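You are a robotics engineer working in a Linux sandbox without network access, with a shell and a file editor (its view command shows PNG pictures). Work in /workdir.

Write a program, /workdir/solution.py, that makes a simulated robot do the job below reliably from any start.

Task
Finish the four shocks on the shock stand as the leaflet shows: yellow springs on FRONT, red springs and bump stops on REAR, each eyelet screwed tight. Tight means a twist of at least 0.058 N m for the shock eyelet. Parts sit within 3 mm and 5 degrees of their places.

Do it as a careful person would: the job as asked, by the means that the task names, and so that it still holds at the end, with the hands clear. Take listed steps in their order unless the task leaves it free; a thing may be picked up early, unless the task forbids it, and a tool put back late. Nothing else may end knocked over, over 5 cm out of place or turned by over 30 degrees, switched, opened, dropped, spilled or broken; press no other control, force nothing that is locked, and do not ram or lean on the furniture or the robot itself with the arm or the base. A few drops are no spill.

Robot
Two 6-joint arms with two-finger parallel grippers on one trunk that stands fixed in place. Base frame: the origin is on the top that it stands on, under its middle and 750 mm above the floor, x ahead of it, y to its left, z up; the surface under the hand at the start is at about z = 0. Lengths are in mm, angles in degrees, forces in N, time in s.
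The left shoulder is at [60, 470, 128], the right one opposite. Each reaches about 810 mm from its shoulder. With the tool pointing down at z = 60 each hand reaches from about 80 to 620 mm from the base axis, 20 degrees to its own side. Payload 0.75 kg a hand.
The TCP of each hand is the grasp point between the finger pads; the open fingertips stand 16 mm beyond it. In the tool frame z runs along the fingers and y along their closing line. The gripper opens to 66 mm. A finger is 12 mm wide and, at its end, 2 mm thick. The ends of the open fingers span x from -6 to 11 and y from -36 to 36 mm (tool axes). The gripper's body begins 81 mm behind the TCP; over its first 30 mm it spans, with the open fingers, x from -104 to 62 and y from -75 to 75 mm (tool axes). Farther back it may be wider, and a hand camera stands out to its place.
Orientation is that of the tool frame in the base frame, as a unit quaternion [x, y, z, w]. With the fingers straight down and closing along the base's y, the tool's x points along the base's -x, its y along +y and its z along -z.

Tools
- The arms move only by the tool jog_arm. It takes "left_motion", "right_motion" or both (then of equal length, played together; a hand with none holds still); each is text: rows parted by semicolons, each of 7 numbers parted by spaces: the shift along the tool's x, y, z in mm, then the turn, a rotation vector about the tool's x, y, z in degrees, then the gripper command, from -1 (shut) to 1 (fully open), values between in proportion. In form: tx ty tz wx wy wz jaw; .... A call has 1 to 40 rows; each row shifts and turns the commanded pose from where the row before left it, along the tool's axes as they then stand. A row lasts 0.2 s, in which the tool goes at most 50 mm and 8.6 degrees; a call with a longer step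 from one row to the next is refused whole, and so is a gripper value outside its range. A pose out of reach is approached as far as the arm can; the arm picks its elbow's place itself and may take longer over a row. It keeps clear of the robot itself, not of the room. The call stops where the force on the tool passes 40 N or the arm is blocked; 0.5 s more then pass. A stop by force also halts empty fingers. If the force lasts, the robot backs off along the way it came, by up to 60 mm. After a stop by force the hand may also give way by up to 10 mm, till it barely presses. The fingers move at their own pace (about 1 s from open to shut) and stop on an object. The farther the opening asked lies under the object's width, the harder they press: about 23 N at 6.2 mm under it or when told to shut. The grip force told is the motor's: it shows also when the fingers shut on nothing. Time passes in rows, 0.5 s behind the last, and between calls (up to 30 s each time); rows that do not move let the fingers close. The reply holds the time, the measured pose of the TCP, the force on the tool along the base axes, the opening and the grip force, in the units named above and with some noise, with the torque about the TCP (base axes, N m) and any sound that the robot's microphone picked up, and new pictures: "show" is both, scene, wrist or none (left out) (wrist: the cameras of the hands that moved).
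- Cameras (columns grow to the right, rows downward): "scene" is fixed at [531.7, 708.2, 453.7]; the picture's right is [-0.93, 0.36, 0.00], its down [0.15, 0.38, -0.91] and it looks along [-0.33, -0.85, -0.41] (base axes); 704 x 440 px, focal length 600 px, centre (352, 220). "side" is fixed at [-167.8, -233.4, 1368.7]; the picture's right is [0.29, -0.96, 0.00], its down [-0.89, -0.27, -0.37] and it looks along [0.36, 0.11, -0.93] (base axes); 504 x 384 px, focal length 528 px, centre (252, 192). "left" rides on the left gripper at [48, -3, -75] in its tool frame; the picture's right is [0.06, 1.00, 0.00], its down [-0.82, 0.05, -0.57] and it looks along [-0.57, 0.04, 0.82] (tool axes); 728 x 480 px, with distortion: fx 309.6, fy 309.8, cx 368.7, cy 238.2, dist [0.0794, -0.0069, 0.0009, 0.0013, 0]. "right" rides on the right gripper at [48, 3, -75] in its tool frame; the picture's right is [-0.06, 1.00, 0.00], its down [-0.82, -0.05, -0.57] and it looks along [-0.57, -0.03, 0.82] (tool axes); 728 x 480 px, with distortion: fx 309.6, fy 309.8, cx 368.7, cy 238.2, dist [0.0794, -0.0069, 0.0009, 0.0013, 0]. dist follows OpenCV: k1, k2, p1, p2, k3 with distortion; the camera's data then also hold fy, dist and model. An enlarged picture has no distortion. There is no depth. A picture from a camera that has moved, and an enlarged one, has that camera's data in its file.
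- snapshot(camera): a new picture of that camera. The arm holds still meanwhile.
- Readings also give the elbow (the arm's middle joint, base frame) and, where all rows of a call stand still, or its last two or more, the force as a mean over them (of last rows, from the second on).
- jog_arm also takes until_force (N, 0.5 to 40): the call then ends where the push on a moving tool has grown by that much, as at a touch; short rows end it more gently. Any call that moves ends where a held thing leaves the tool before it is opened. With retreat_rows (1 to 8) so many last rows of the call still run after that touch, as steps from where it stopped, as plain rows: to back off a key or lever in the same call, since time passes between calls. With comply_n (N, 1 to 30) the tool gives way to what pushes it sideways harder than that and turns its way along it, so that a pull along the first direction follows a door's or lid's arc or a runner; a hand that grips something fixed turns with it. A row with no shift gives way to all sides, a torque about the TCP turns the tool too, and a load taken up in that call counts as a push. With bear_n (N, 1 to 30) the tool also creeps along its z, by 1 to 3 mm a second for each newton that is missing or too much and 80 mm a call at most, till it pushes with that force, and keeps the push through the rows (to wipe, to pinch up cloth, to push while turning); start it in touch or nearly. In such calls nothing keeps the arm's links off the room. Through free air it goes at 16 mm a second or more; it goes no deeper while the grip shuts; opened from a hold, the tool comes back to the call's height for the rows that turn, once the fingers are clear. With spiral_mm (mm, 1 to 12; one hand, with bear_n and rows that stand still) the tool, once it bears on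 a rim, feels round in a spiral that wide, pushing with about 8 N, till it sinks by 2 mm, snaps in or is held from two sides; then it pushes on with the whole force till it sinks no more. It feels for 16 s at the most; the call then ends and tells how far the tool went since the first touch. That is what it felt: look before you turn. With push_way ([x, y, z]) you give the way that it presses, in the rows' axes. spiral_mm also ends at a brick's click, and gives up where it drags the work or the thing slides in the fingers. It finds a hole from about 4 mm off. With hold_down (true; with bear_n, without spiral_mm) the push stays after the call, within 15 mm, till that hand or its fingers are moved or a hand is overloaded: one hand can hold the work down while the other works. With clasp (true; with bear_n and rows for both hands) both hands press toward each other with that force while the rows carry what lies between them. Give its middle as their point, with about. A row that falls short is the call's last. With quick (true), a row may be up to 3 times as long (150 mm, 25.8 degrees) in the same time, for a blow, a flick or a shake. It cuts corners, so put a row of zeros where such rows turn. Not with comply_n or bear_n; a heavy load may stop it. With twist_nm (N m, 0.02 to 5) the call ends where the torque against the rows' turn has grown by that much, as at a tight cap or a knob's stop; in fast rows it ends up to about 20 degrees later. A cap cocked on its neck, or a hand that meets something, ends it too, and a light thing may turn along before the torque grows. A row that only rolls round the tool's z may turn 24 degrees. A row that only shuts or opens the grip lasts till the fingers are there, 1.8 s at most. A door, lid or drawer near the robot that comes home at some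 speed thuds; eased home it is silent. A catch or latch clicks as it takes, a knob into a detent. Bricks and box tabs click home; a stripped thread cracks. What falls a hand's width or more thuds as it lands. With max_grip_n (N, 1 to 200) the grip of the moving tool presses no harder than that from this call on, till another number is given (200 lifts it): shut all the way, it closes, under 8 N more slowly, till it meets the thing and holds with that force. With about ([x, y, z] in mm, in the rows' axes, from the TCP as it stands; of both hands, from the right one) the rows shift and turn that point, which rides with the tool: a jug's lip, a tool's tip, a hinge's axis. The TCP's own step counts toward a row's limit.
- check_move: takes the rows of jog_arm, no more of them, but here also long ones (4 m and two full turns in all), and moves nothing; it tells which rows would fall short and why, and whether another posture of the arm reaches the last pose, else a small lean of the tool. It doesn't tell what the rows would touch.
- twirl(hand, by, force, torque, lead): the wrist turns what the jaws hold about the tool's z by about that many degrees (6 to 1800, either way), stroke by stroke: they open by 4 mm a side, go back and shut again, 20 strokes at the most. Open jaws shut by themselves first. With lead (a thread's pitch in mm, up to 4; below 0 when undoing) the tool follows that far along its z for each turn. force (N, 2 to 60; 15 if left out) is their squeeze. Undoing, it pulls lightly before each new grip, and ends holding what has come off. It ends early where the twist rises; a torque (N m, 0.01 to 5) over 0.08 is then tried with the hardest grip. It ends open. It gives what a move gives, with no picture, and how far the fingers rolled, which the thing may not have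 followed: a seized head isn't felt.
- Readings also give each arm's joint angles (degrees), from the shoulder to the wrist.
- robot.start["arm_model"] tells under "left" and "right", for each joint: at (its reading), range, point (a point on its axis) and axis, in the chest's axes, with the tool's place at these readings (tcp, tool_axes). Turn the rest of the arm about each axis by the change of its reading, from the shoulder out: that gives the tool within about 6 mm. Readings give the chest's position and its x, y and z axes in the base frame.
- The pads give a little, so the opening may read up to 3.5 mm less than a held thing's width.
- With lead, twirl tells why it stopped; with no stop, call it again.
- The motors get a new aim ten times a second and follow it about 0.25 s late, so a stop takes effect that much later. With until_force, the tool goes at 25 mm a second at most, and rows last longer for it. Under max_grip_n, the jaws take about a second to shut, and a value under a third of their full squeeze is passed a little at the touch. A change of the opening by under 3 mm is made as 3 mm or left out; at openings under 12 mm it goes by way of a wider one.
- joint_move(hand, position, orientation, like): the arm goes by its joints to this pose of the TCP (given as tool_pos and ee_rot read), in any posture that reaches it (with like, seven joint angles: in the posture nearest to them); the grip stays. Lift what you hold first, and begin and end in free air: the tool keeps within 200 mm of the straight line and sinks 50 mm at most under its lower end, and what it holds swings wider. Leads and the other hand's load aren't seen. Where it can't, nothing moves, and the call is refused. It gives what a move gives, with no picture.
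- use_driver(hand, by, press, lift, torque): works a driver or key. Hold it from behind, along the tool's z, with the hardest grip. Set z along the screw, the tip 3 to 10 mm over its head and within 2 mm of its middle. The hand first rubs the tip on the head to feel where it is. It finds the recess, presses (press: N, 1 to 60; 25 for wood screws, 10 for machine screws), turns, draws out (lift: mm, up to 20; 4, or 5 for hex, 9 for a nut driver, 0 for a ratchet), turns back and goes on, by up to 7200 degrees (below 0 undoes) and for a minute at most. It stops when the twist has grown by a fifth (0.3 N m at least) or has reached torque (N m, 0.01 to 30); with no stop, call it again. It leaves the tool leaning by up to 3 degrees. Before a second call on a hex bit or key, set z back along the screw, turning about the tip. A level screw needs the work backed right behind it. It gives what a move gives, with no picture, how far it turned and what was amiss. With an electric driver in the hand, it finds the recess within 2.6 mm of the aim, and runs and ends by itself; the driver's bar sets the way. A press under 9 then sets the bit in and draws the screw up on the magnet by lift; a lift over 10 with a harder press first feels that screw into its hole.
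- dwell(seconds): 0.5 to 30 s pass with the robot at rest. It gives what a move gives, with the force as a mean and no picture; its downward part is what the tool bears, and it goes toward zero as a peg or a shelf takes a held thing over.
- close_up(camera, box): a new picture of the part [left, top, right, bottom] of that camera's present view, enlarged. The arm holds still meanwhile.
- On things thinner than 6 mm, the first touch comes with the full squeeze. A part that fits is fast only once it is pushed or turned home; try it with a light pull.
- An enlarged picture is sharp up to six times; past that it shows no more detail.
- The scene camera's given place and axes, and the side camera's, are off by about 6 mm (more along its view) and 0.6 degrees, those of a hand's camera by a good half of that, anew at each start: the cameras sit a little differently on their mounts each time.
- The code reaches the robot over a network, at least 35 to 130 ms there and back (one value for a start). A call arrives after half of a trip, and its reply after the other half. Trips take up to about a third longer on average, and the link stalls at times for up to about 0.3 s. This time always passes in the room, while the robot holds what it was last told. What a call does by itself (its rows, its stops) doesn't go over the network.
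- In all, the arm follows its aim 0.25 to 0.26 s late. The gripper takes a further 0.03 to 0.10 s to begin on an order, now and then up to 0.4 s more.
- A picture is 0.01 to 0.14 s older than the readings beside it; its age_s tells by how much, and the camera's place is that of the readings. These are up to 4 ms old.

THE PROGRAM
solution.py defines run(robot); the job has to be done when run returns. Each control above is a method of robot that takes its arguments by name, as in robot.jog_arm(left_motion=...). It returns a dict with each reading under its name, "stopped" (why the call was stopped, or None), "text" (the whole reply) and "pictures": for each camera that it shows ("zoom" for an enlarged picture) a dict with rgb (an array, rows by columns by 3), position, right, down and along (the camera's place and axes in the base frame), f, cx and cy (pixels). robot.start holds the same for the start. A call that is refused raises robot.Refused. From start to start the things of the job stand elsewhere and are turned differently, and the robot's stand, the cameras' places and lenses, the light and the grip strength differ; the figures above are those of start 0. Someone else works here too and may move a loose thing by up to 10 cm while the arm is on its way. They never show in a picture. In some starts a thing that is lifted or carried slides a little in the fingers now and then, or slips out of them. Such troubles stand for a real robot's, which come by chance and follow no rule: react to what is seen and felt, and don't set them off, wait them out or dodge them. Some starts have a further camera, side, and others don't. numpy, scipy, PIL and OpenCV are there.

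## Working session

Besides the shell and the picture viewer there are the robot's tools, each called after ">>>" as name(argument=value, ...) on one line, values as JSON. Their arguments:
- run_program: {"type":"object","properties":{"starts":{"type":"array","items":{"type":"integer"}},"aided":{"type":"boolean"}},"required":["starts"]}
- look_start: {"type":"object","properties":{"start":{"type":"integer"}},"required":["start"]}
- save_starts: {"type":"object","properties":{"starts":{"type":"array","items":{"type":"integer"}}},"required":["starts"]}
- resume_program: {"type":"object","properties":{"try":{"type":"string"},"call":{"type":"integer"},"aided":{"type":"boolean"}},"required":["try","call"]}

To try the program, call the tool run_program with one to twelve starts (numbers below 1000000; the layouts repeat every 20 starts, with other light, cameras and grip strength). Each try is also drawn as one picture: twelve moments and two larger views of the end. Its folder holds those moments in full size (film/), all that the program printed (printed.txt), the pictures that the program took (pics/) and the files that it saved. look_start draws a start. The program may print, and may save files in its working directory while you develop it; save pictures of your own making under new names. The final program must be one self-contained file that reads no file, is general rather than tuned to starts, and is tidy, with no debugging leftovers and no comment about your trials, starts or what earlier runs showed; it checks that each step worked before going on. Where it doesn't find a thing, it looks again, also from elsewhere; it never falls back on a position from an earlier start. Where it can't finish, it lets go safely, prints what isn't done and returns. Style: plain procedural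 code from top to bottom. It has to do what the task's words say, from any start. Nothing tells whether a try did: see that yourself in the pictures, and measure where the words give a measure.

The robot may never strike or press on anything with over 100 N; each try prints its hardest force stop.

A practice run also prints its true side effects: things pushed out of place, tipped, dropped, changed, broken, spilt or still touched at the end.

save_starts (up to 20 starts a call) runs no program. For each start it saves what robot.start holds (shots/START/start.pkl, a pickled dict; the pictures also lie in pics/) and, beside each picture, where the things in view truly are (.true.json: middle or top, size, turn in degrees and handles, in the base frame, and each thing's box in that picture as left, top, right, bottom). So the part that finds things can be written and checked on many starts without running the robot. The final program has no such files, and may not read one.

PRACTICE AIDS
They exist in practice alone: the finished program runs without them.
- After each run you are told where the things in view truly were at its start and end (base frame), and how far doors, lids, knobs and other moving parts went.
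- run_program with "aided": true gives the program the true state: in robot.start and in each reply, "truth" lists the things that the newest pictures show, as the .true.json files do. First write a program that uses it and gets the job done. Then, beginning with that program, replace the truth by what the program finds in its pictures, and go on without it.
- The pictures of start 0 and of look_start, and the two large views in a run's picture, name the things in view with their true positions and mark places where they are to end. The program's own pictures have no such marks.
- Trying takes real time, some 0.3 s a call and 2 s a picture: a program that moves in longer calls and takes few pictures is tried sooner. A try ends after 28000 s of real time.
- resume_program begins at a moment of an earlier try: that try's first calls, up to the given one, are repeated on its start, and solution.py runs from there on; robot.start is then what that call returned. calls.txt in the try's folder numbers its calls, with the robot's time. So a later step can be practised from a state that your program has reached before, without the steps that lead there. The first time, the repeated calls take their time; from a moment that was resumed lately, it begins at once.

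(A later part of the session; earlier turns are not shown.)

View /workdir/runs/002_start0/film.png

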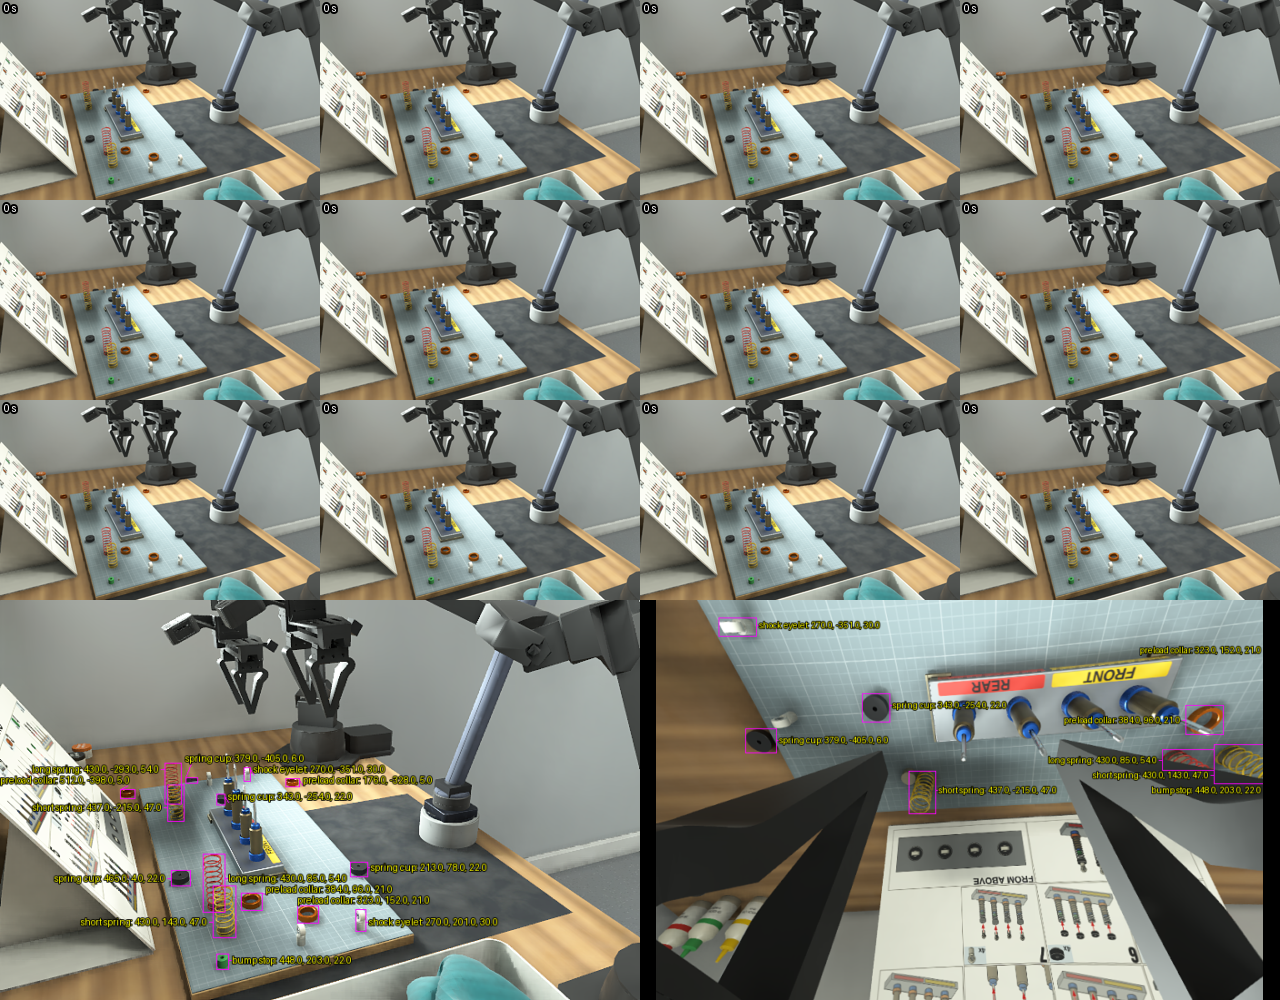

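View /workdir/runs/002_start0/pics/001_zoom.png

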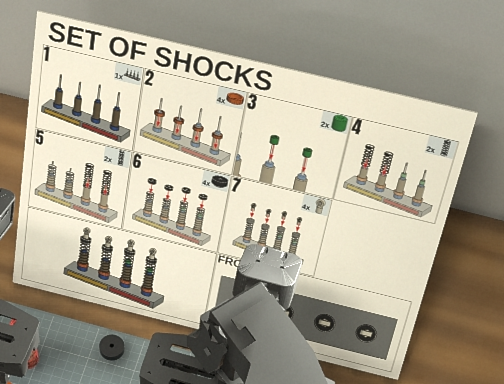

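View /workdir/runs/002_start0/pics/006_zoom.png

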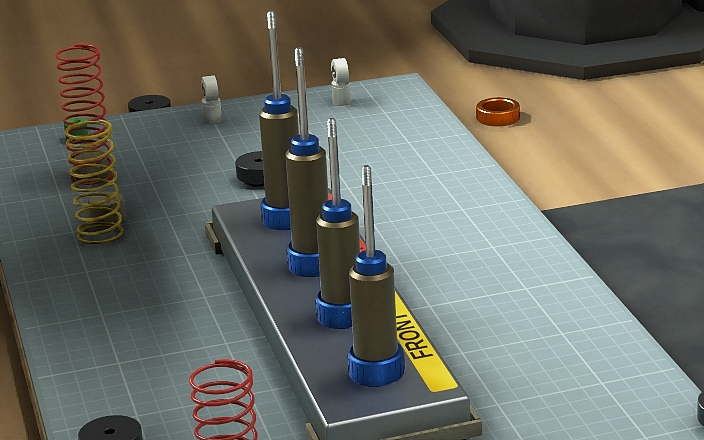

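View /workdir/runs/002_start0/pics/007_zoom.png

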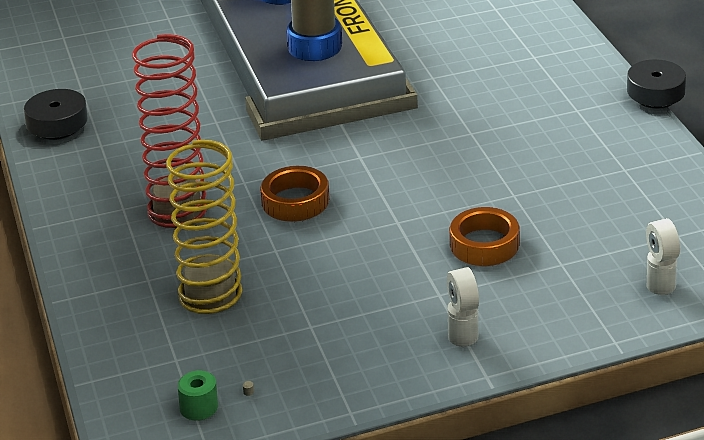

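View /workdir/runs/002_start0/pics/008_zoom.png

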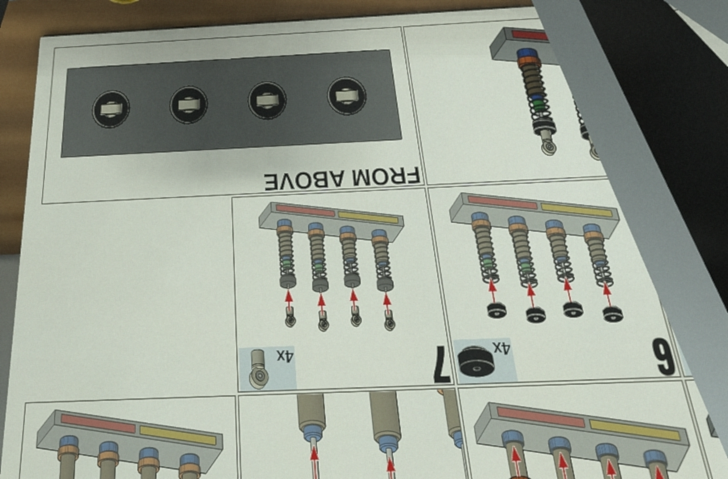

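View /workdir/runs/002_start0/pics/009_zoom.png

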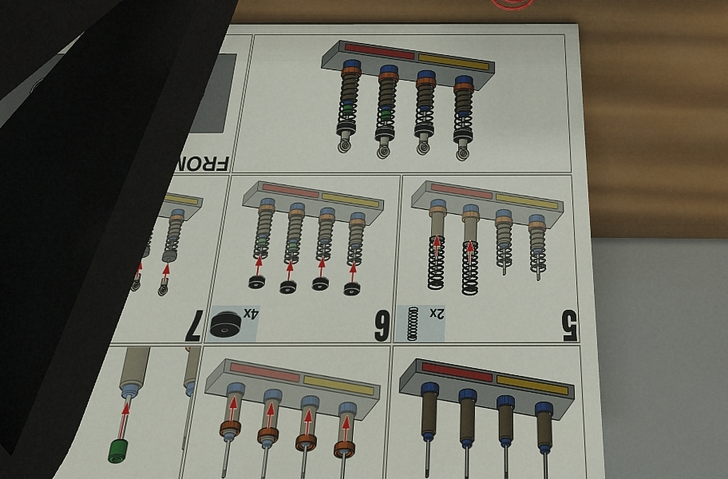

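```bash
cd /workdir; python3 -c "
import pickle, json
import glob
for s in range(20):
    T={}
    for f in glob.glob(f'shots/{s}/pics/*.true.json'):
        for t in json.load(open(f))['things']:
            T[(t['name'],tuple(t['centre']))]=t
    d=pickle.load(open(f'shots/{s}/start.pkl','rb'))
    print(s,list(d['pictures']), d['left_tool_pos'], d['right_tool_pos'], d['chest position'], d['pictures']['scene']['position'], d['pictures']['scene']['f'], d['pictures']['left']['f'],d['pictures']['left']['rgb'].shape)
    last=None;o=''
    for k in sorted(T):
        t=T[k]
        if t['name']!=last: o+=' | '+t['name'].split()[-1 if 'spring'!=t['name'].split()[-1] else 0]+':'
        last=t['name']
        o+=' (%d,%d,%d%s)'%(*t['centre'], ' T%d'%t['tilt'] if t['tilt'] else '')
    print('   ',o)
"
```

```text
0 ['scene', 'right', 'left', 'side'] [279.4, 73.7, 285.4] [318.0, -154.8, 237.2] [-0.0, 0.1, 127.9] [531.7 708.2 453.7] 600.0 309.6 (480, 728, 3)
     | stop: (430,-351,22) (448,203,22) | long: (430,-293,54) (430,85,54) | collar: (176,-328,5) (323,152,21) (384,96,21) (512,-398,5) | eyelet: (270,-351,30) (270,201,30) | short: (430,143,47) (437,-215,47) | cup: (213,78,22) (343,-254,22) (379,-405,6) (465,4,22)
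1 ['scene', 'right', 'left', 'side'] [303.0, 182.8, 302.2] [329.4, -126.0, 236.9] [0.0, -0.1, 128.1] [-303.6  558.3  495.1] 604.4 309.6 (480, 728, 3)
     | stop: (430,-251,22) (430,301,22) | long: (408,190,54) (415,-176,54) | collar: (207,-300,5) (221,45,21) (231,224,21) (286,-170,21) | eyelet: (270,-251,30) (291,306,21 T98) | short: (430,-135,47) (430,243,47) | cup: (177,-112,6) (237,-43,22) (253,120,22) (322,-282,22)
2 ['scene', 'right', 'left', 'side'] [328.7, 129.4, 261.3] [319.6, -150.0, 237.1] [-0.3, -0.0, 128.0] [-264.8  580.   506.2] 566.7 309.6 (480, 728, 3)
     | stop: (430,-351,22) (430,201,22) | long: (430,-293,54) (430,85,54) | collar: (171,147,5) (212,250,5) (242,-266,21) (434,-425,5) | eyelet: (270,-351,30) (270,201,30) (350,201,30) | short: (417,-253,47) (430,143,47) | cup: (282,-174,22) (323,-290,22) (480,36,22)
3 ['scene', 'right', 'left', 'side'] [305.3, 179.3, 259.9] [340.3, -91.9, 235.9] [0.0, -0.1, 128.0] [ 194.5 1089.4  654.8] 604.4 309.6 (480, 728, 3)
     | stop: (414,282,22) | long: (430,-193,54) (430,185,54) | collar: (250,-188,21) (260,51,21) (301,266,21) (343,-311,5) | eyelet: (270,-251,30) (270,301,30) (350,301,30) | short: (430,-135,47) (430,243,47) | cup: (197,260,6) (223,-298,6) (251,255,22) (391,-320,6)
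4 ['scene', 'right', 'left', 'side'] [311.2, 168.8, 273.1] [339.4, -92.6, 235.7] [-0.0, -0.0, 128.0] [329.9 855.1 532. ] 586.3 309.6 (480, 728, 3)
     | stop: (430,301,22) | long: (430,-193,54) (430,185,54) | collar: (193,261,5) (198,334,12 T39) (507,-289,5) (530,-239,5) | eyelet: (266,-265,21 T98) (270,301,30) (350,301,30) | short: (430,-135,47) (439,263,47) | cup: (237,129,22) (305,-223,22) (381,-337,6) (419,366,6)
5 ['scene', 'right', 'left', 'side'] [337.2, 103.5, 236.1] [304.0, -180.3, 237.4] [0.0, -0.0, 127.9] [-537.   729.   657.9] 604.4 309.6 (480, 728, 3)
     | stop: (430,201,22) | long: (430,-293,54) (430,85,54) | collar: (196,151,5) (235,-98,21) (374,-435,5) (500,-340,13 T44) | eyelet: (270,-351,30) (280,215,21 T98) (350,201,30) | short: (430,-235,47) (442,163,47) | cup: (245,39,22) (282,-427,6) (322,244,13 T68) (443,-409,6 T180)
6 ['scene', 'right', 'left', 'side'] [326.9, 136.0, 270.4] [307.0, -175.6, 273.9] [-0.0, 0.1, 128.0] [111.3 806.3 498.4] 559.7 309.6 (480, 728, 3)
     | stop: (430,-301,22) (430,251,22) | long: (430,-243,54) (430,135,54) | collar: (189,288,5) (201,-295,13 T48) (266,-80,21) (336,-179,21) | eyelet: (254,-318,21 T98) (270,251,30) | short: (413,-199,47) (430,193,47) | cup: (264,62,22) (285,-32,22) (288,-377,6) (465,-371,6)
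7 ['scene', 'right', 'left', 'side'] [325.3, 137.2, 236.8] [324.6, -139.8, 237.4] [0.0, 0.0, 128.0] [567.4 983.9 632.8] 604.4 309.6 (480, 728, 3)
     | stop: (430,201,22) | long: (416,67,54) (430,-293,54) | collar: (199,149,12 T43) (227,97,21) (359,-376,21) (502,-327,12 T40) | eyelet: (270,-351,30) (270,201,30) (350,201,30) | short: (430,-235,47) (430,165,47) | cup: (202,-267,12 T67) (221,-334,22) (344,98,22) (410,-59,22)
8 ['scene', 'right', 'left', 'side'] [354.0, 222.3, 237.1] [338.4, -97.3, 235.8] [-0.1, -0.0, 128.1] [-357.8  568.1  440.4] 601.3 309.6 (480, 728, 3)
     | stop: (430,-251,22) (430,301,22) | long: (430,-193,54) (430,185,54) | collar: (180,263,5) (202,-113,13 T51) (234,-342,5) (425,93,21) | eyelet: (270,-251,30) (270,301,30) | short: (426,266,47) (430,-135,47) | cup: (314,-323,6) (418,34,22) (470,-279,22) (479,177,22)
9 ['scene', 'right', 'left', 'side'] [317.3, 156.3, 236.8] [328.2, -130.0, 269.1] [0.0, 0.1, 128.0] [ 83.8 749.7 512.8] 604.4 309.6 (480, 728, 3)
     | stop: (430,-251,22) (430,301,22) | long: (430,-193,54) (430,185,54) | collar: (254,-47,21) (355,249,21) (476,-308,5) (511,-241,5) | eyelet: (270,-251,30) (270,301,30) | short: (430,-135,47) (447,256,47) | cup: (201,-296,6) (226,138,22) (396,-304,6) (414,0,22)
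10 ['scene', 'right', 'left', 'side'] [318.6, 153.9, 272.1] [324.4, -139.3, 236.0] [0.1, -0.0, 128.0] [ 72.1 799.  460.9] 604.4 309.6 (480, 728, 3)
     | stop: (429,-269,22) (430,301,22) | long: (430,-193,54) (430,185,54) | collar: (182,-75,5) (266,-43,21) (279,-131,21) (346,-300,5) | eyelet: (270,-251,30) (270,301,30) | short: (430,-135,47) (430,243,47) | cup: (176,-159,6) (197,-7,6) (232,138,22) (485,-254,22)
11 ['scene', 'right', 'left', 'side'] [316.3, 158.2, 237.4] [343.0, -78.4, 235.7] [0.2, 0.1, 128.0] [ 24.3 840.4 502.4] 604.4 309.6 (480, 728, 3)
     | stop: (430,-251,22) (430,301,22) | long: (430,185,54) (435,-214,54) | collar: (171,235,5) (178,149,5) (371,-318,5) (518,-299,5) | eyelet: (261,318,21 T98) (270,-251,30) | short: (430,-160,47) (430,243,47) | cup: (222,-259,22) (255,-135,22) (414,49,22) (449,-80,22)
12 ['scene', 'right', 'left', 'side'] [270.4, 103.7, 290.0] [305.4, -179.1, 298.7] [-0.1, 0.1, 128.1] [226.7 767.1 405.6] 534.2 309.6 (480, 728, 3)
     | stop: (421,-360,22) (430,201,22) | long: (415,101,54) (430,-293,54) | collar: (171,-346,5) (180,80,5 T180) (190,243,5) (486,-350,21) | eyelet: (256,-368,21 T98) (270,201,30) | short: (430,-235,47) (430,143,47) | cup: (199,186,10 T41) (347,-243,22) (415,-409,6) (479,71,22)
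13 ['scene', 'right', 'left', 'side'] [339.4, 96.7, 235.8] [318.3, -152.6, 236.6] [0.0, -0.0, 128.0] [499.1 758.1 420.5] 568.0 309.6 (480, 728, 3)
     | stop: (430,-251,22) (430,301,22) | long: (430,-193,54) (430,185,54) | collar: (195,40,5) (201,-185,13 T47) (323,-349,5) (442,113,21) | eyelet: (270,301,30) (277,-270,21 T98) | short: (430,-135,47) (430,243,47) | cup: (201,150,13 T67) (256,-322,6) (419,-65,22) (477,-237,22)
14 ['scene', 'right', 'left', 'side'] [311.3, 167.7, 236.7] [327.6, -130.1, 236.7] [-0.0, 0.2, 128.0] [481.4 836.7 487.1] 528.1 309.6 (480, 728, 3)
     | stop: (430,-251,22) (430,301,22) | long: (412,-208,54) (430,185,54) | collar: (176,-277,5) (176,-216,5) (252,75,21) (255,7,21) | eyelet: (255,-245,21 T98) (270,301,30) | short: (430,-135,47) (430,243,47) | cup: (322,364,6 T180) (371,352,6) (453,-339,6) (505,-293,6)
15 ['scene', 'right', 'left', 'side'] [330.7, 256.9, 237.7] [348.7, -47.6, 235.0] [-0.1, -0.0, 128.1] [-266.4  624.2  549.9] 604.4 309.6 (480, 728, 3)
     | stop: (421,-256,22) (430,301,22) | long: (430,-193,54) (430,185,54) | collar: (174,200,5) (238,204,21) (332,-321,5) (385,-324,5) | eyelet: (267,319,21 T98) (270,-251,30) | short: (430,-135,47) (430,243,47) | cup: (199,113,12 T90) (226,-213,22) (261,276,22) (474,-319,6)
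16 ['scene', 'right', 'left', 'side'] [327.2, 132.8, 236.4] [320.9, -148.1, 274.2] [0.1, -0.2, 128.0] [ 575.9 1092.8  694.7] 604.4 309.6 (480, 728, 3)
     | stop: (430,-251,22) (430,301,22) | long: (430,-193,54) (430,185,54) | collar: (217,20,21) (234,173,21) (237,-189,21) (280,-296,12 T41) | eyelet: (270,-251,30) (270,301,30) | short: (411,-151,47) (429,266,47) | cup: (169,-269,6 T180) (236,364,6) (274,-21,22) (385,-337,6)
17 ['scene', 'right', 'left', 'side'] [334.2, 112.9, 236.2] [329.4, -125.4, 235.9] [0.1, 0.1, 128.1] [-82.9  17.6 657.4] 299.5 309.6 (480, 728, 3)
     | stop: (428,-265,22) (430,301,22) | long: (430,-193,54) (430,185,54) | collar: (190,-143,5) (215,364,5) (287,27,21) (476,-300,5) | eyelet: (270,-251,30) (270,301,30) | short: (430,-135,47) (430,243,47) | cup: (175,-240,6) (234,-333,6) (278,119,22) (413,27,22)
18 ['scene', 'right', 'left', 'side'] [315.3, 160.1, 282.8] [276.4, -81.0, 271.0] [0.2, 0.0, 128.0] [322.2 783.7 475.5] 556.0 309.6 (480, 728, 3)
     | stop: (430,301,22) (446,-268,22) | long: (430,-193,54) (430,185,54) | collar: (203,-233,14 T56) (259,-66,21) (343,-325,5) (396,268,21) | eyelet: (270,-251,30) (286,315,21 T98) | short: (430,-135,47) (443,262,47) | cup: (178,-124,6) (189,17,6) (302,-184,22) (466,95,22)
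19 ['scene', 'right', 'left', 'side'] [328.6, 130.3, 258.0] [308.9, -172.1, 237.7] [-0.3, -0.0, 127.9] [-211.8  556.6  434.3] 587.1 309.6 (480, 728, 3)
     | stop: (412,-346,22) (430,201,22) | long: (430,-293,54) (430,85,54) | collar: (267,-418,5 T180) (366,95,21) (476,10,21) (529,-334,5) | eyelet: (266,221,21 T98) (270,-351,30) | short: (430,-235,47) (430,143,47) | cup: (332,-429,6) (334,265,6) (447,-168,22) (478,-331,22)
```

```bash
cd /workdir; mkdir -p v; python3 -c "
import pickle, numpy as np
from PIL import Image
for g in range(0,20,6):
    ims=[]
    for s in range(g,min(g+6,20)):
        d=pickle.load(open(f'shots/{s}/start.pkl','rb'))
        ims.append(Image.fromarray(d['pictures']['scene']['rgb']))
    W=Image.new('RGB',(704*2,440*3))
    for i,m in enumerate(ims): W.paste(m,(704*(i%2),440*(i//2)))
    W.save(f'v/scenes{g}.png')
"
```

```text
(no output)
```

View /workdir/v/scenes0.png

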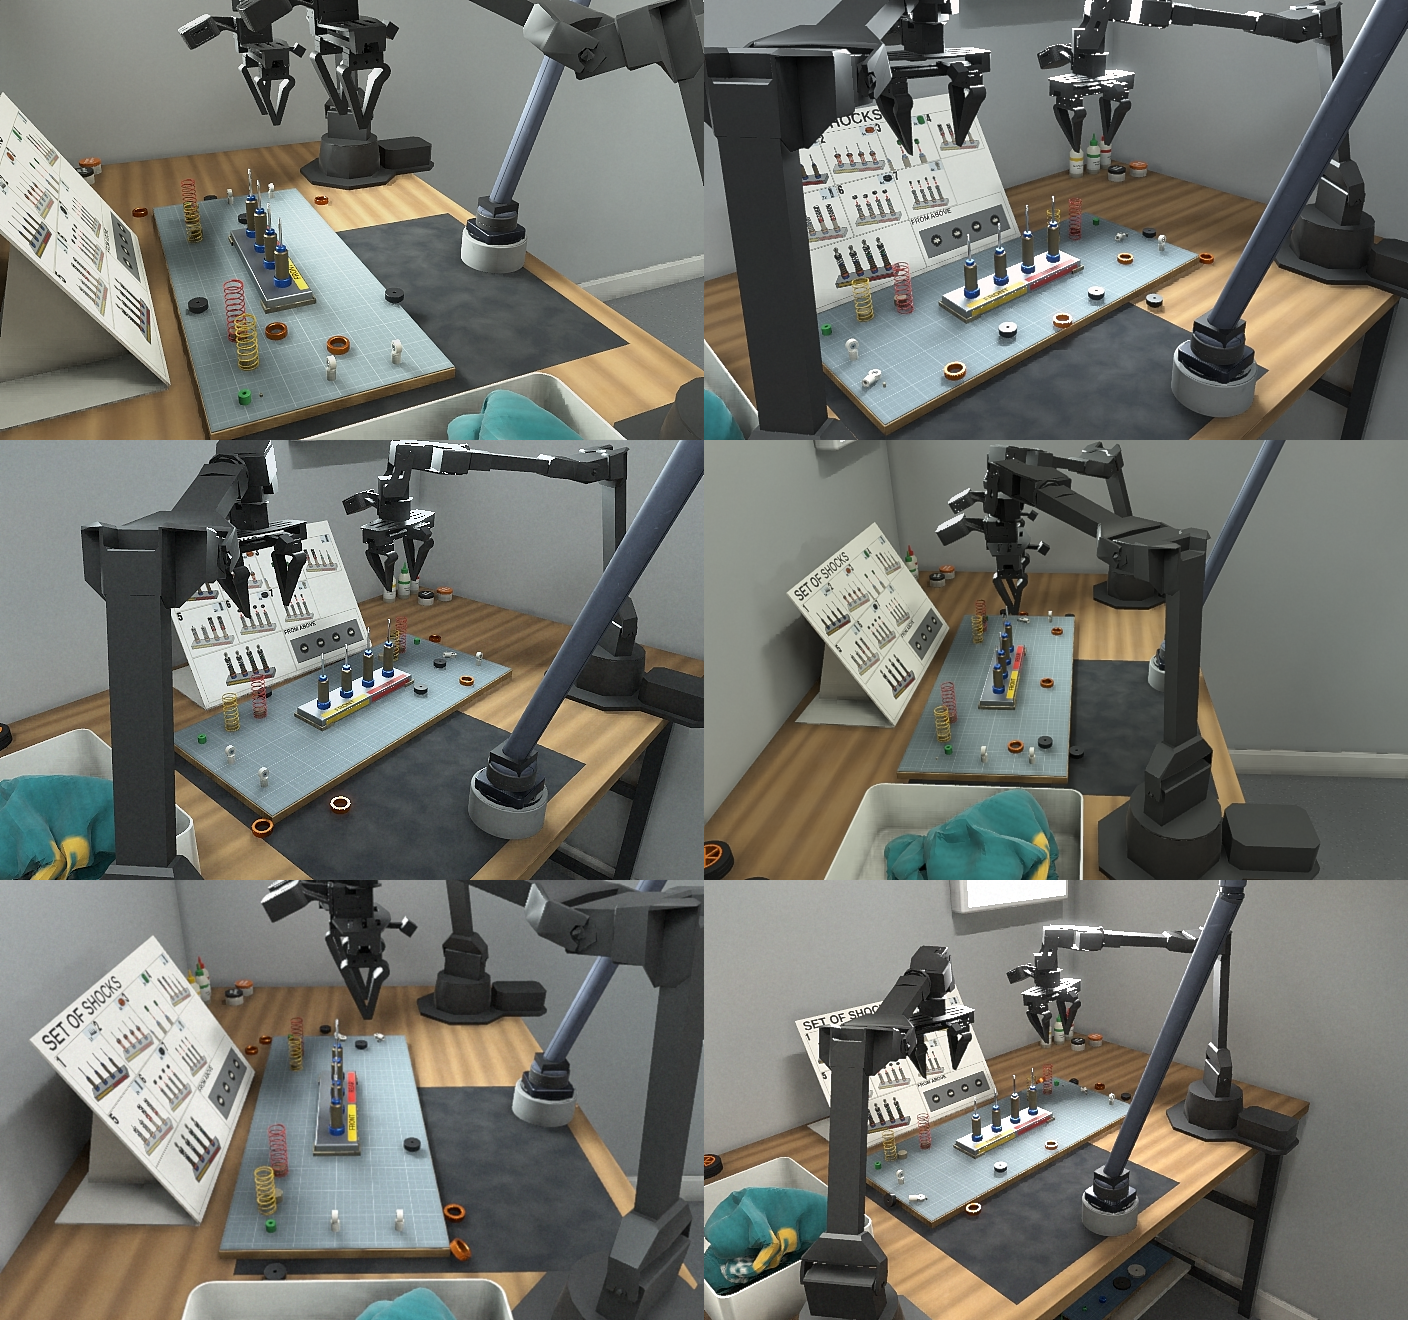

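```bash
cd /workdir; python3 -c "
import pickle, numpy as np
from PIL import Image
ims=[]
for s in [5,7,12,13,15,16,17,18,19]:
    d=pickle.load(open(f'shots/{s}/start.pkl','rb'))
    ims.append(Image.fromarray(d['pictures']['side']['rgb']))
    print(s,d['pictures']['side']['position'],d['pictures']['side']['f'])
W=Image.new('RGB',(504*3,384*3))
for i,m in enumerate(ims): W.paste(m,(504*(i%3),384*(i//3)))
W.save(f'v/sides.png')
"
```

```text
5 [ 432.1   -5.7 1402.7] 509.0
7 [ 100.1 -240.1 1029.3] 402.4
12 [-281.   448.2  659. ] 478.3
13 [-525.2 1323.5 1595.9] 527.5
15 [  95.   -95.5 1066.4] 444.2
16 [-198.3  614.5 1175.2] 527.5
17 [ 545.2  -55.9 1402.1] 527.5
18 [ -49.4 -133.4 1334.1] 527.5
19 [ 123.6 -257.4 1015.5] 459.5
```

View /workdir/v/sides.png

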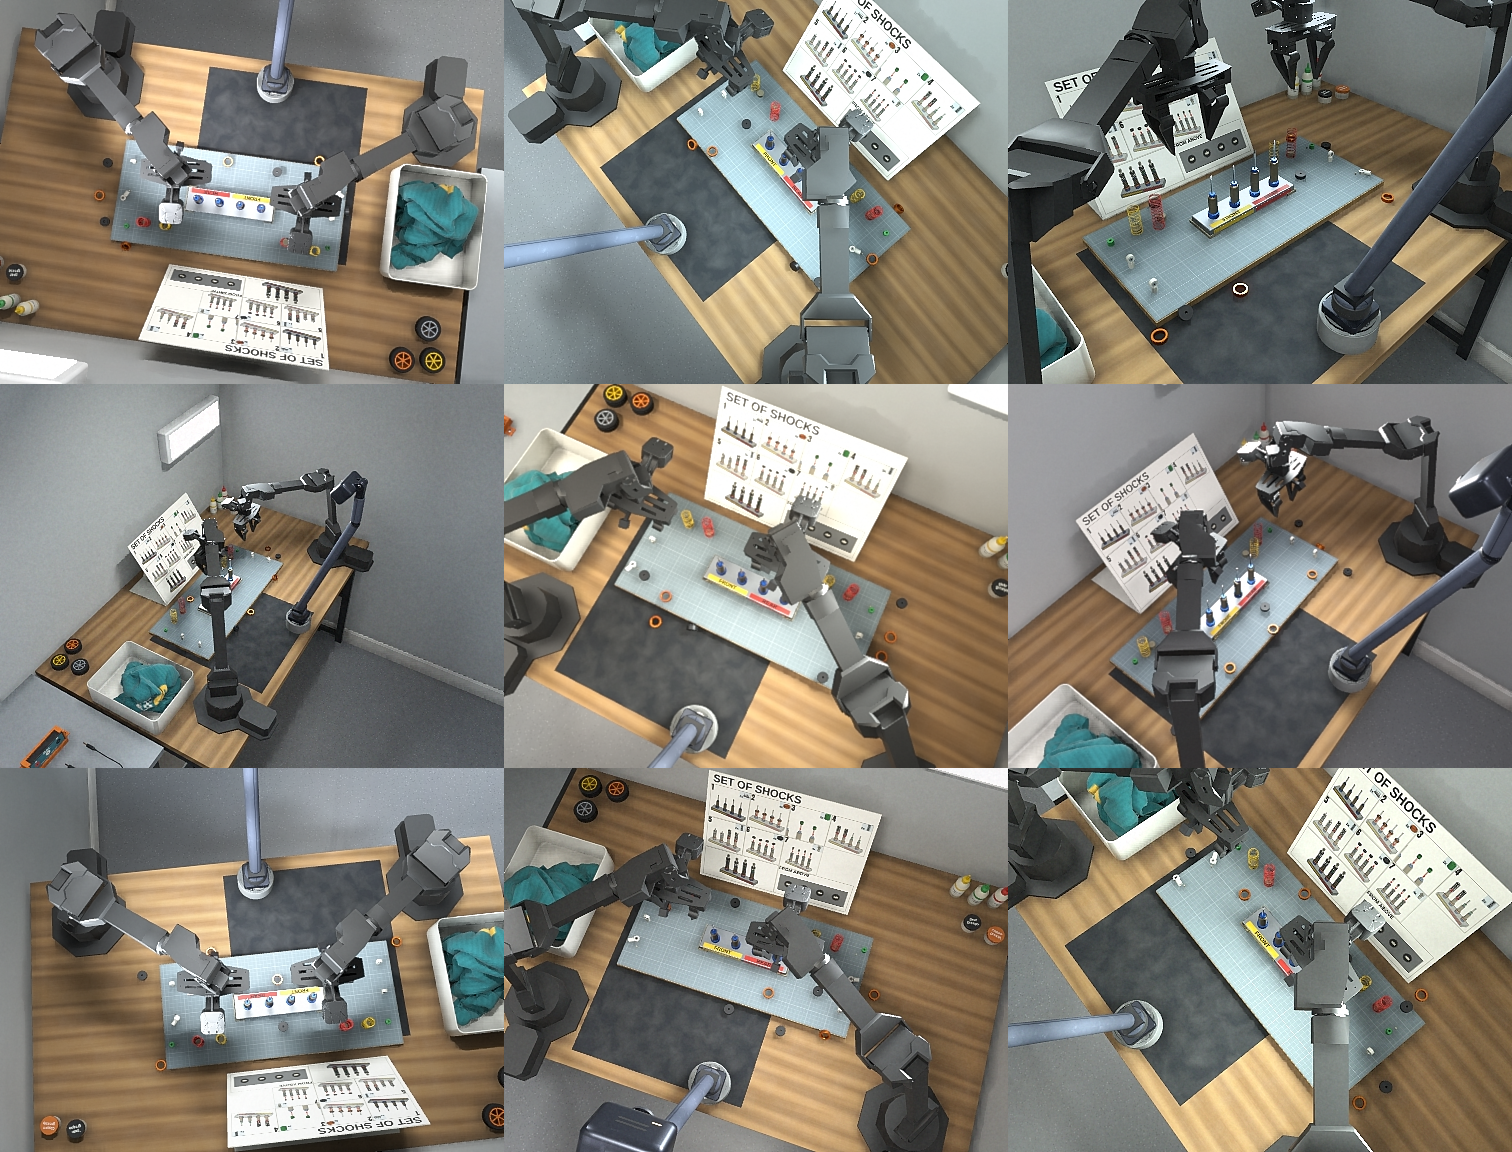

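View /workdir/v/scenes12.png

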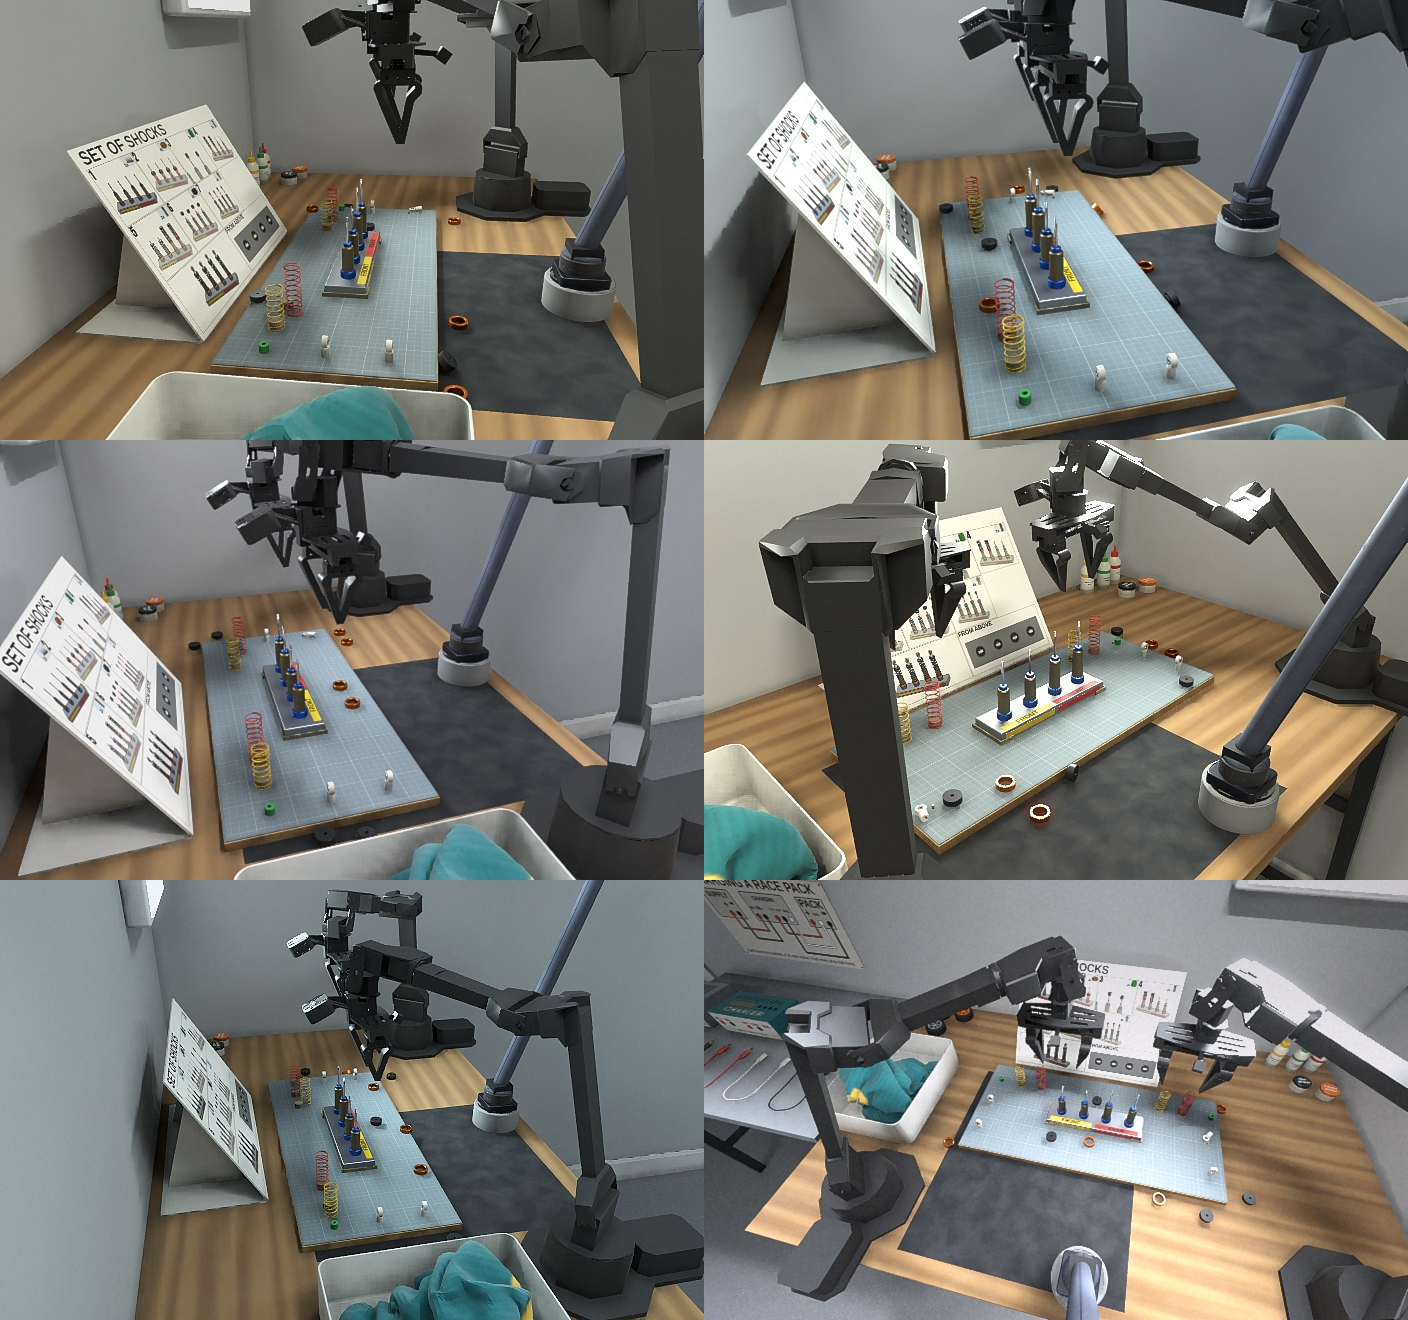

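```bash
cd /workdir
cat > solution.py <<'E'
import numpy as np, time, os, pickle, sys
from scipy.spatial.transform import Rotation as Rot
np.set_printoptions(precision=2, suppress=True, linewidth=150)
def run(robot):
    print(os.getcwd(), os.listdir('.'), sys.path, os.cpu_count())
    s = robot.start
    print([k for k in s], s.get('truth'))
    def show(tag, r, t0):
        q = Rot.from_quat(r['right_ee_rot'])
        e = (q*Rot.from_quat([0,1,0,0]).inv()).as_rotvec(degrees=True)
        print(tag, 'wall %.2f'%(time.time()-t0), 'clk', r['clock'], r['right_tool_pos'], e, r['right_ft_force'], r['right_torque'], r['right_finger_gap'], r['right_joint angles'], r['stopped'])
    show('start', s, time.time())
    def j(tag, rows, **k):
        t0=time.time()
        r = robot.jog_arm(right_motion=';'.join(' '.join(str(v) for v in w) for w in rows), **k)
        show(tag, r, t0)
        return r
    r=j('zero', [[0,0,0,0,0,0,1]])
    print(r['text'], list(r))
    for i in range(3): j('zero', [[0,0,0,0,0,0,1]])
    j('up20', [[0,0,-20,0,0,0,1]])
    j('zero', [[0,0,0,0,0,0,1]])
    j('dn20', [[0,0,20,0,0,0,1]])
    j('zero', [[0,0,0,0,0,0,1]])
    for i in range(10): j('x+1', [[1,0,0,0,0,0,1]])
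    for i in range(14): j('x-1', [[-1,0,0,0,0,0,1]])
    for i in range(10): j('y+1', [[0,1,0,0,0,0,1]])
    for i in range(14): j('y-1', [[0,-1,0,0,0,0,1]])
    for i in range(10): j('z-1', [[0,0,-1,0,0,0,1]])
    for i in range(14): j('z+1', [[0,0,1,0,0,0,1]])
    j('long', [[0,0,0,0,0,0,1]]*40)
    t0=time.time(); r=robot.snapshot(camera='right'); print(time.time()-t0, list(r), r['text'])
    t0=time.time(); r=robot.close_up(camera='right', box=[300,100,480,220]); print(time.time()-t0, list(r), r['text'])
    r=j('shut', [[0,0,0,0,0,0,-1]], show='wrist')
    print(r.get('truth'))
    r=robot.check_move(right_motion='0 0 100 0 0 0 1; 500 0 0 0 0 0 1'); print(r)
E
```

```text
(no output)
```

>>> run_program(starts=[0], aided=true)

```text
start 0: the program ran to its end; ended at 70 s after 85 calls; force stops 0; side effects: none; picture: runs/003_start0/film.png
truly, at the start (base frame, mm): preload collar middle [323.0, 152.0, 21.0], turned -65.0 degrees; short spring middle [430.0, 143.0, 47.0], turned -90.0 degrees; spring cup middle [465.0, 4.0, 22.0], turned -97.0 degrees; preload collar middle [512.0, -398.0, 5.0], turned 167.0 degrees; short spring middle [437.0, -215.0, 47.0], turned -131.0 degrees; spring cup middle [379.0, -405.0, 6.0], turned 147.0 degrees; preload collar middle [384.0, 96.0, 21.0], turned -44.0 degrees; long spring middle [430.0, 85.0, 54.0], turned -90.0 degrees; spring cup middle [213.0, 78.0, 22.0], turned -136.0 degrees; bump stop middle [448.0, 203.0, 22.0], turned -176.0 degrees; preload collar middle [176.0, -328.0, 5.0], turned -117.0 degrees; long spring middle [430.0, -293.0, 54.0], turned -90.0 degrees; spring cup middle [343.0, -254.0, 22.0], turned 84.0 degrees; bump stop middle [430.0, -351.0, 22.0], turned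 -90.0 degrees; shock eyelet middle [270.0, 201.0, 30.0], turned -90.0 degrees; shock eyelet middle [270.0, -351.0, 30.0], turned -90.0 degrees
truly, at the end (base frame, mm): preload collar middle [323.0, 152.0, 21.0], turned -65.0 degrees; short spring middle [430.0, 143.0, 47.0], turned -90.0 degrees; spring cup middle [465.0, 4.0, 22.0], turned -97.0 degrees; preload collar middle [512.0, -398.0, 5.0], turned 167.0 degrees; short spring middle [437.0, -215.0, 47.0], turned -131.0 degrees; spring cup middle [379.0, -405.0, 6.0], turned 147.0 degrees; preload collar middle [384.0, 96.0, 21.0], turned -44.0 degrees; long spring middle [430.0, 85.0, 54.0], turned -90.0 degrees; spring cup middle [213.0, 78.0, 22.0], turned -136.0 degrees; bump stop middle [448.0, 203.0, 22.0], turned -176.0 degrees; preload collar middle [176.0, -328.0, 5.0], turned -117.0 degrees; long spring middle [430.0, -293.0, 54.0], turned -90.0 degrees; spring cup middle [343.0, -254.0, 22.0], turned 84.0 degrees; bump stop middle [430.0, -351.0, 22.0], turned -90.0 degrees; shock eyelet middle [270.0, 201.0, 30.0], turned -90.0 degrees; shock eyelet middle [270.0, -351.0, 30.0], turned -90.0 degrees
body; short by 310.0 mm and 0.0 degrees; no clear posture reaches the last pose from here)", 'right hand would fall short': "row 2 (row 2: the arm would meet the robot's body; short by 310.0 mm and 0.0 degrees; no clear posture reaches the last pose from here)", 'truth': [{'name': 'preload collar', 'centre': [323.0, 152.0, 21.0], 'size': [27.0, 27.0, 9.0], 'yaw': -65.0, 'tilt': 0, 'foot_top_z': [16.0, 25.0]}, {'name': 'short spring', 'centre': [430.0, 143.0, 47.0], 'size': [24.0, 24.0, 62.0], 'yaw': -90.0, 'tilt': 0, 'foot_top_z': [16.0, 78.0]}, {'name': 'spring cup', 'centre': [465.0, 4.0, 22.0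], 'size': [26.0, 25.0, 12.0], 'yaw': -97.0, 'tilt': 0, 'foot_top_z': [16.0, 29.0]}, {'name': 'preload collar', 'centre': [512.0, -398.0, 5.0], 'size': [27.0, 27.0, 9.0], 'yaw': 167.0, 'tilt': 0, 'foot_top_z': [0.0, 9.0]}, {'name': 'short spring', 'centre': [437.0, -215.0, 47.0], 'size': [24.0, 24.0, 62.0], 'yaw': -131.0, 'tilt': 0, 'foot_top_z': [16.0, 78.0]}, {'name': 'spring cup', 'centre': [379.0, -405.0, 6.0], 'size': [26.0, 25.0, 12.0], 'yaw': 147.0, 'tilt': 0, 'foot_top_z': [0.0, 13.0]}, {'name': 'preload collar', 'centre': [384.0, 96.0, 21.0], 'size': [27.0, 27.0, 9.0], 'yaw': -44.0, 'tilt': 0, 'foot_top_z': [16.0, 25.0]}, {'name': 'long spring', 'centre': [430.0, 85.0, 54.0], 'size': [24.0, 24.0, 76.0], 'yaw': -90.0, 'tilt': 0, 'foot_top_z': [16.0, 92.0]}, {'name': 'spring cup', 'centre': [213.0, 78.0, 22.0], 'size': [26.0, 25.0, 12.0], 'yaw': -136.0, 'tilt': 0, 'foot_top_z': [16.0, 29.0]}, {'name': 'bump stop', 'centre': [448.0, 203.0, 22.0], 'size': [13.0, 13.0, 12.0], 'yaw': -176.0, 'tilt': 0, 'foot_top_z': [16.0, 28.0]}, {'name': 'preload collar', 'centre': [176.0, -328.0, 5.0], 'size': [27.0, 27.0, 9.0], 'yaw': -117.0, 'tilt': 0, 'foot_top_z': [0.0, 9.0]}, {'name': 'long spring', 'centre': [430.0, -293.0, 54.0], 'size': [24.0, 24.0, 76.0], 'yaw': -90.0, 'tilt': 0, 'foot_top_z': [16.0, 92.0]}, {'name': 'spring cup', 'centre': [343.0, -254.0, 22.0], 'size': [26.0, 25.0, 12.0], 'yaw': 84.0, 'tilt': 0, 'foot_top_z': [16.0, 29.0]}, {'name': 'bump stop', 'centre': [430.0, -351.0, 22.0], 'size': [13.0, 13.0, 12.0], 'yaw': -90.0, 'tilt': 0, 'foot_top_z': [16.0, 28.0]}, {'name': 'shock eyelet', 'centre': [270.0, 201.0, 30.0], 'size': [15.0, 11.0, 28.0], 'yaw': -90.0, 'tilt': 0, 'foot_top_z': [16.0, 45.0]}, {'name': 'shock eyelet', 'centre': [270.0, -351.0, 30.0], 'size':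 [15.0, 11.0, 28.0], 'yaw': -90.0, 'tilt': 0, 'foot_top_z': [16.0, 45.0]}], 'pictures': {}}
```

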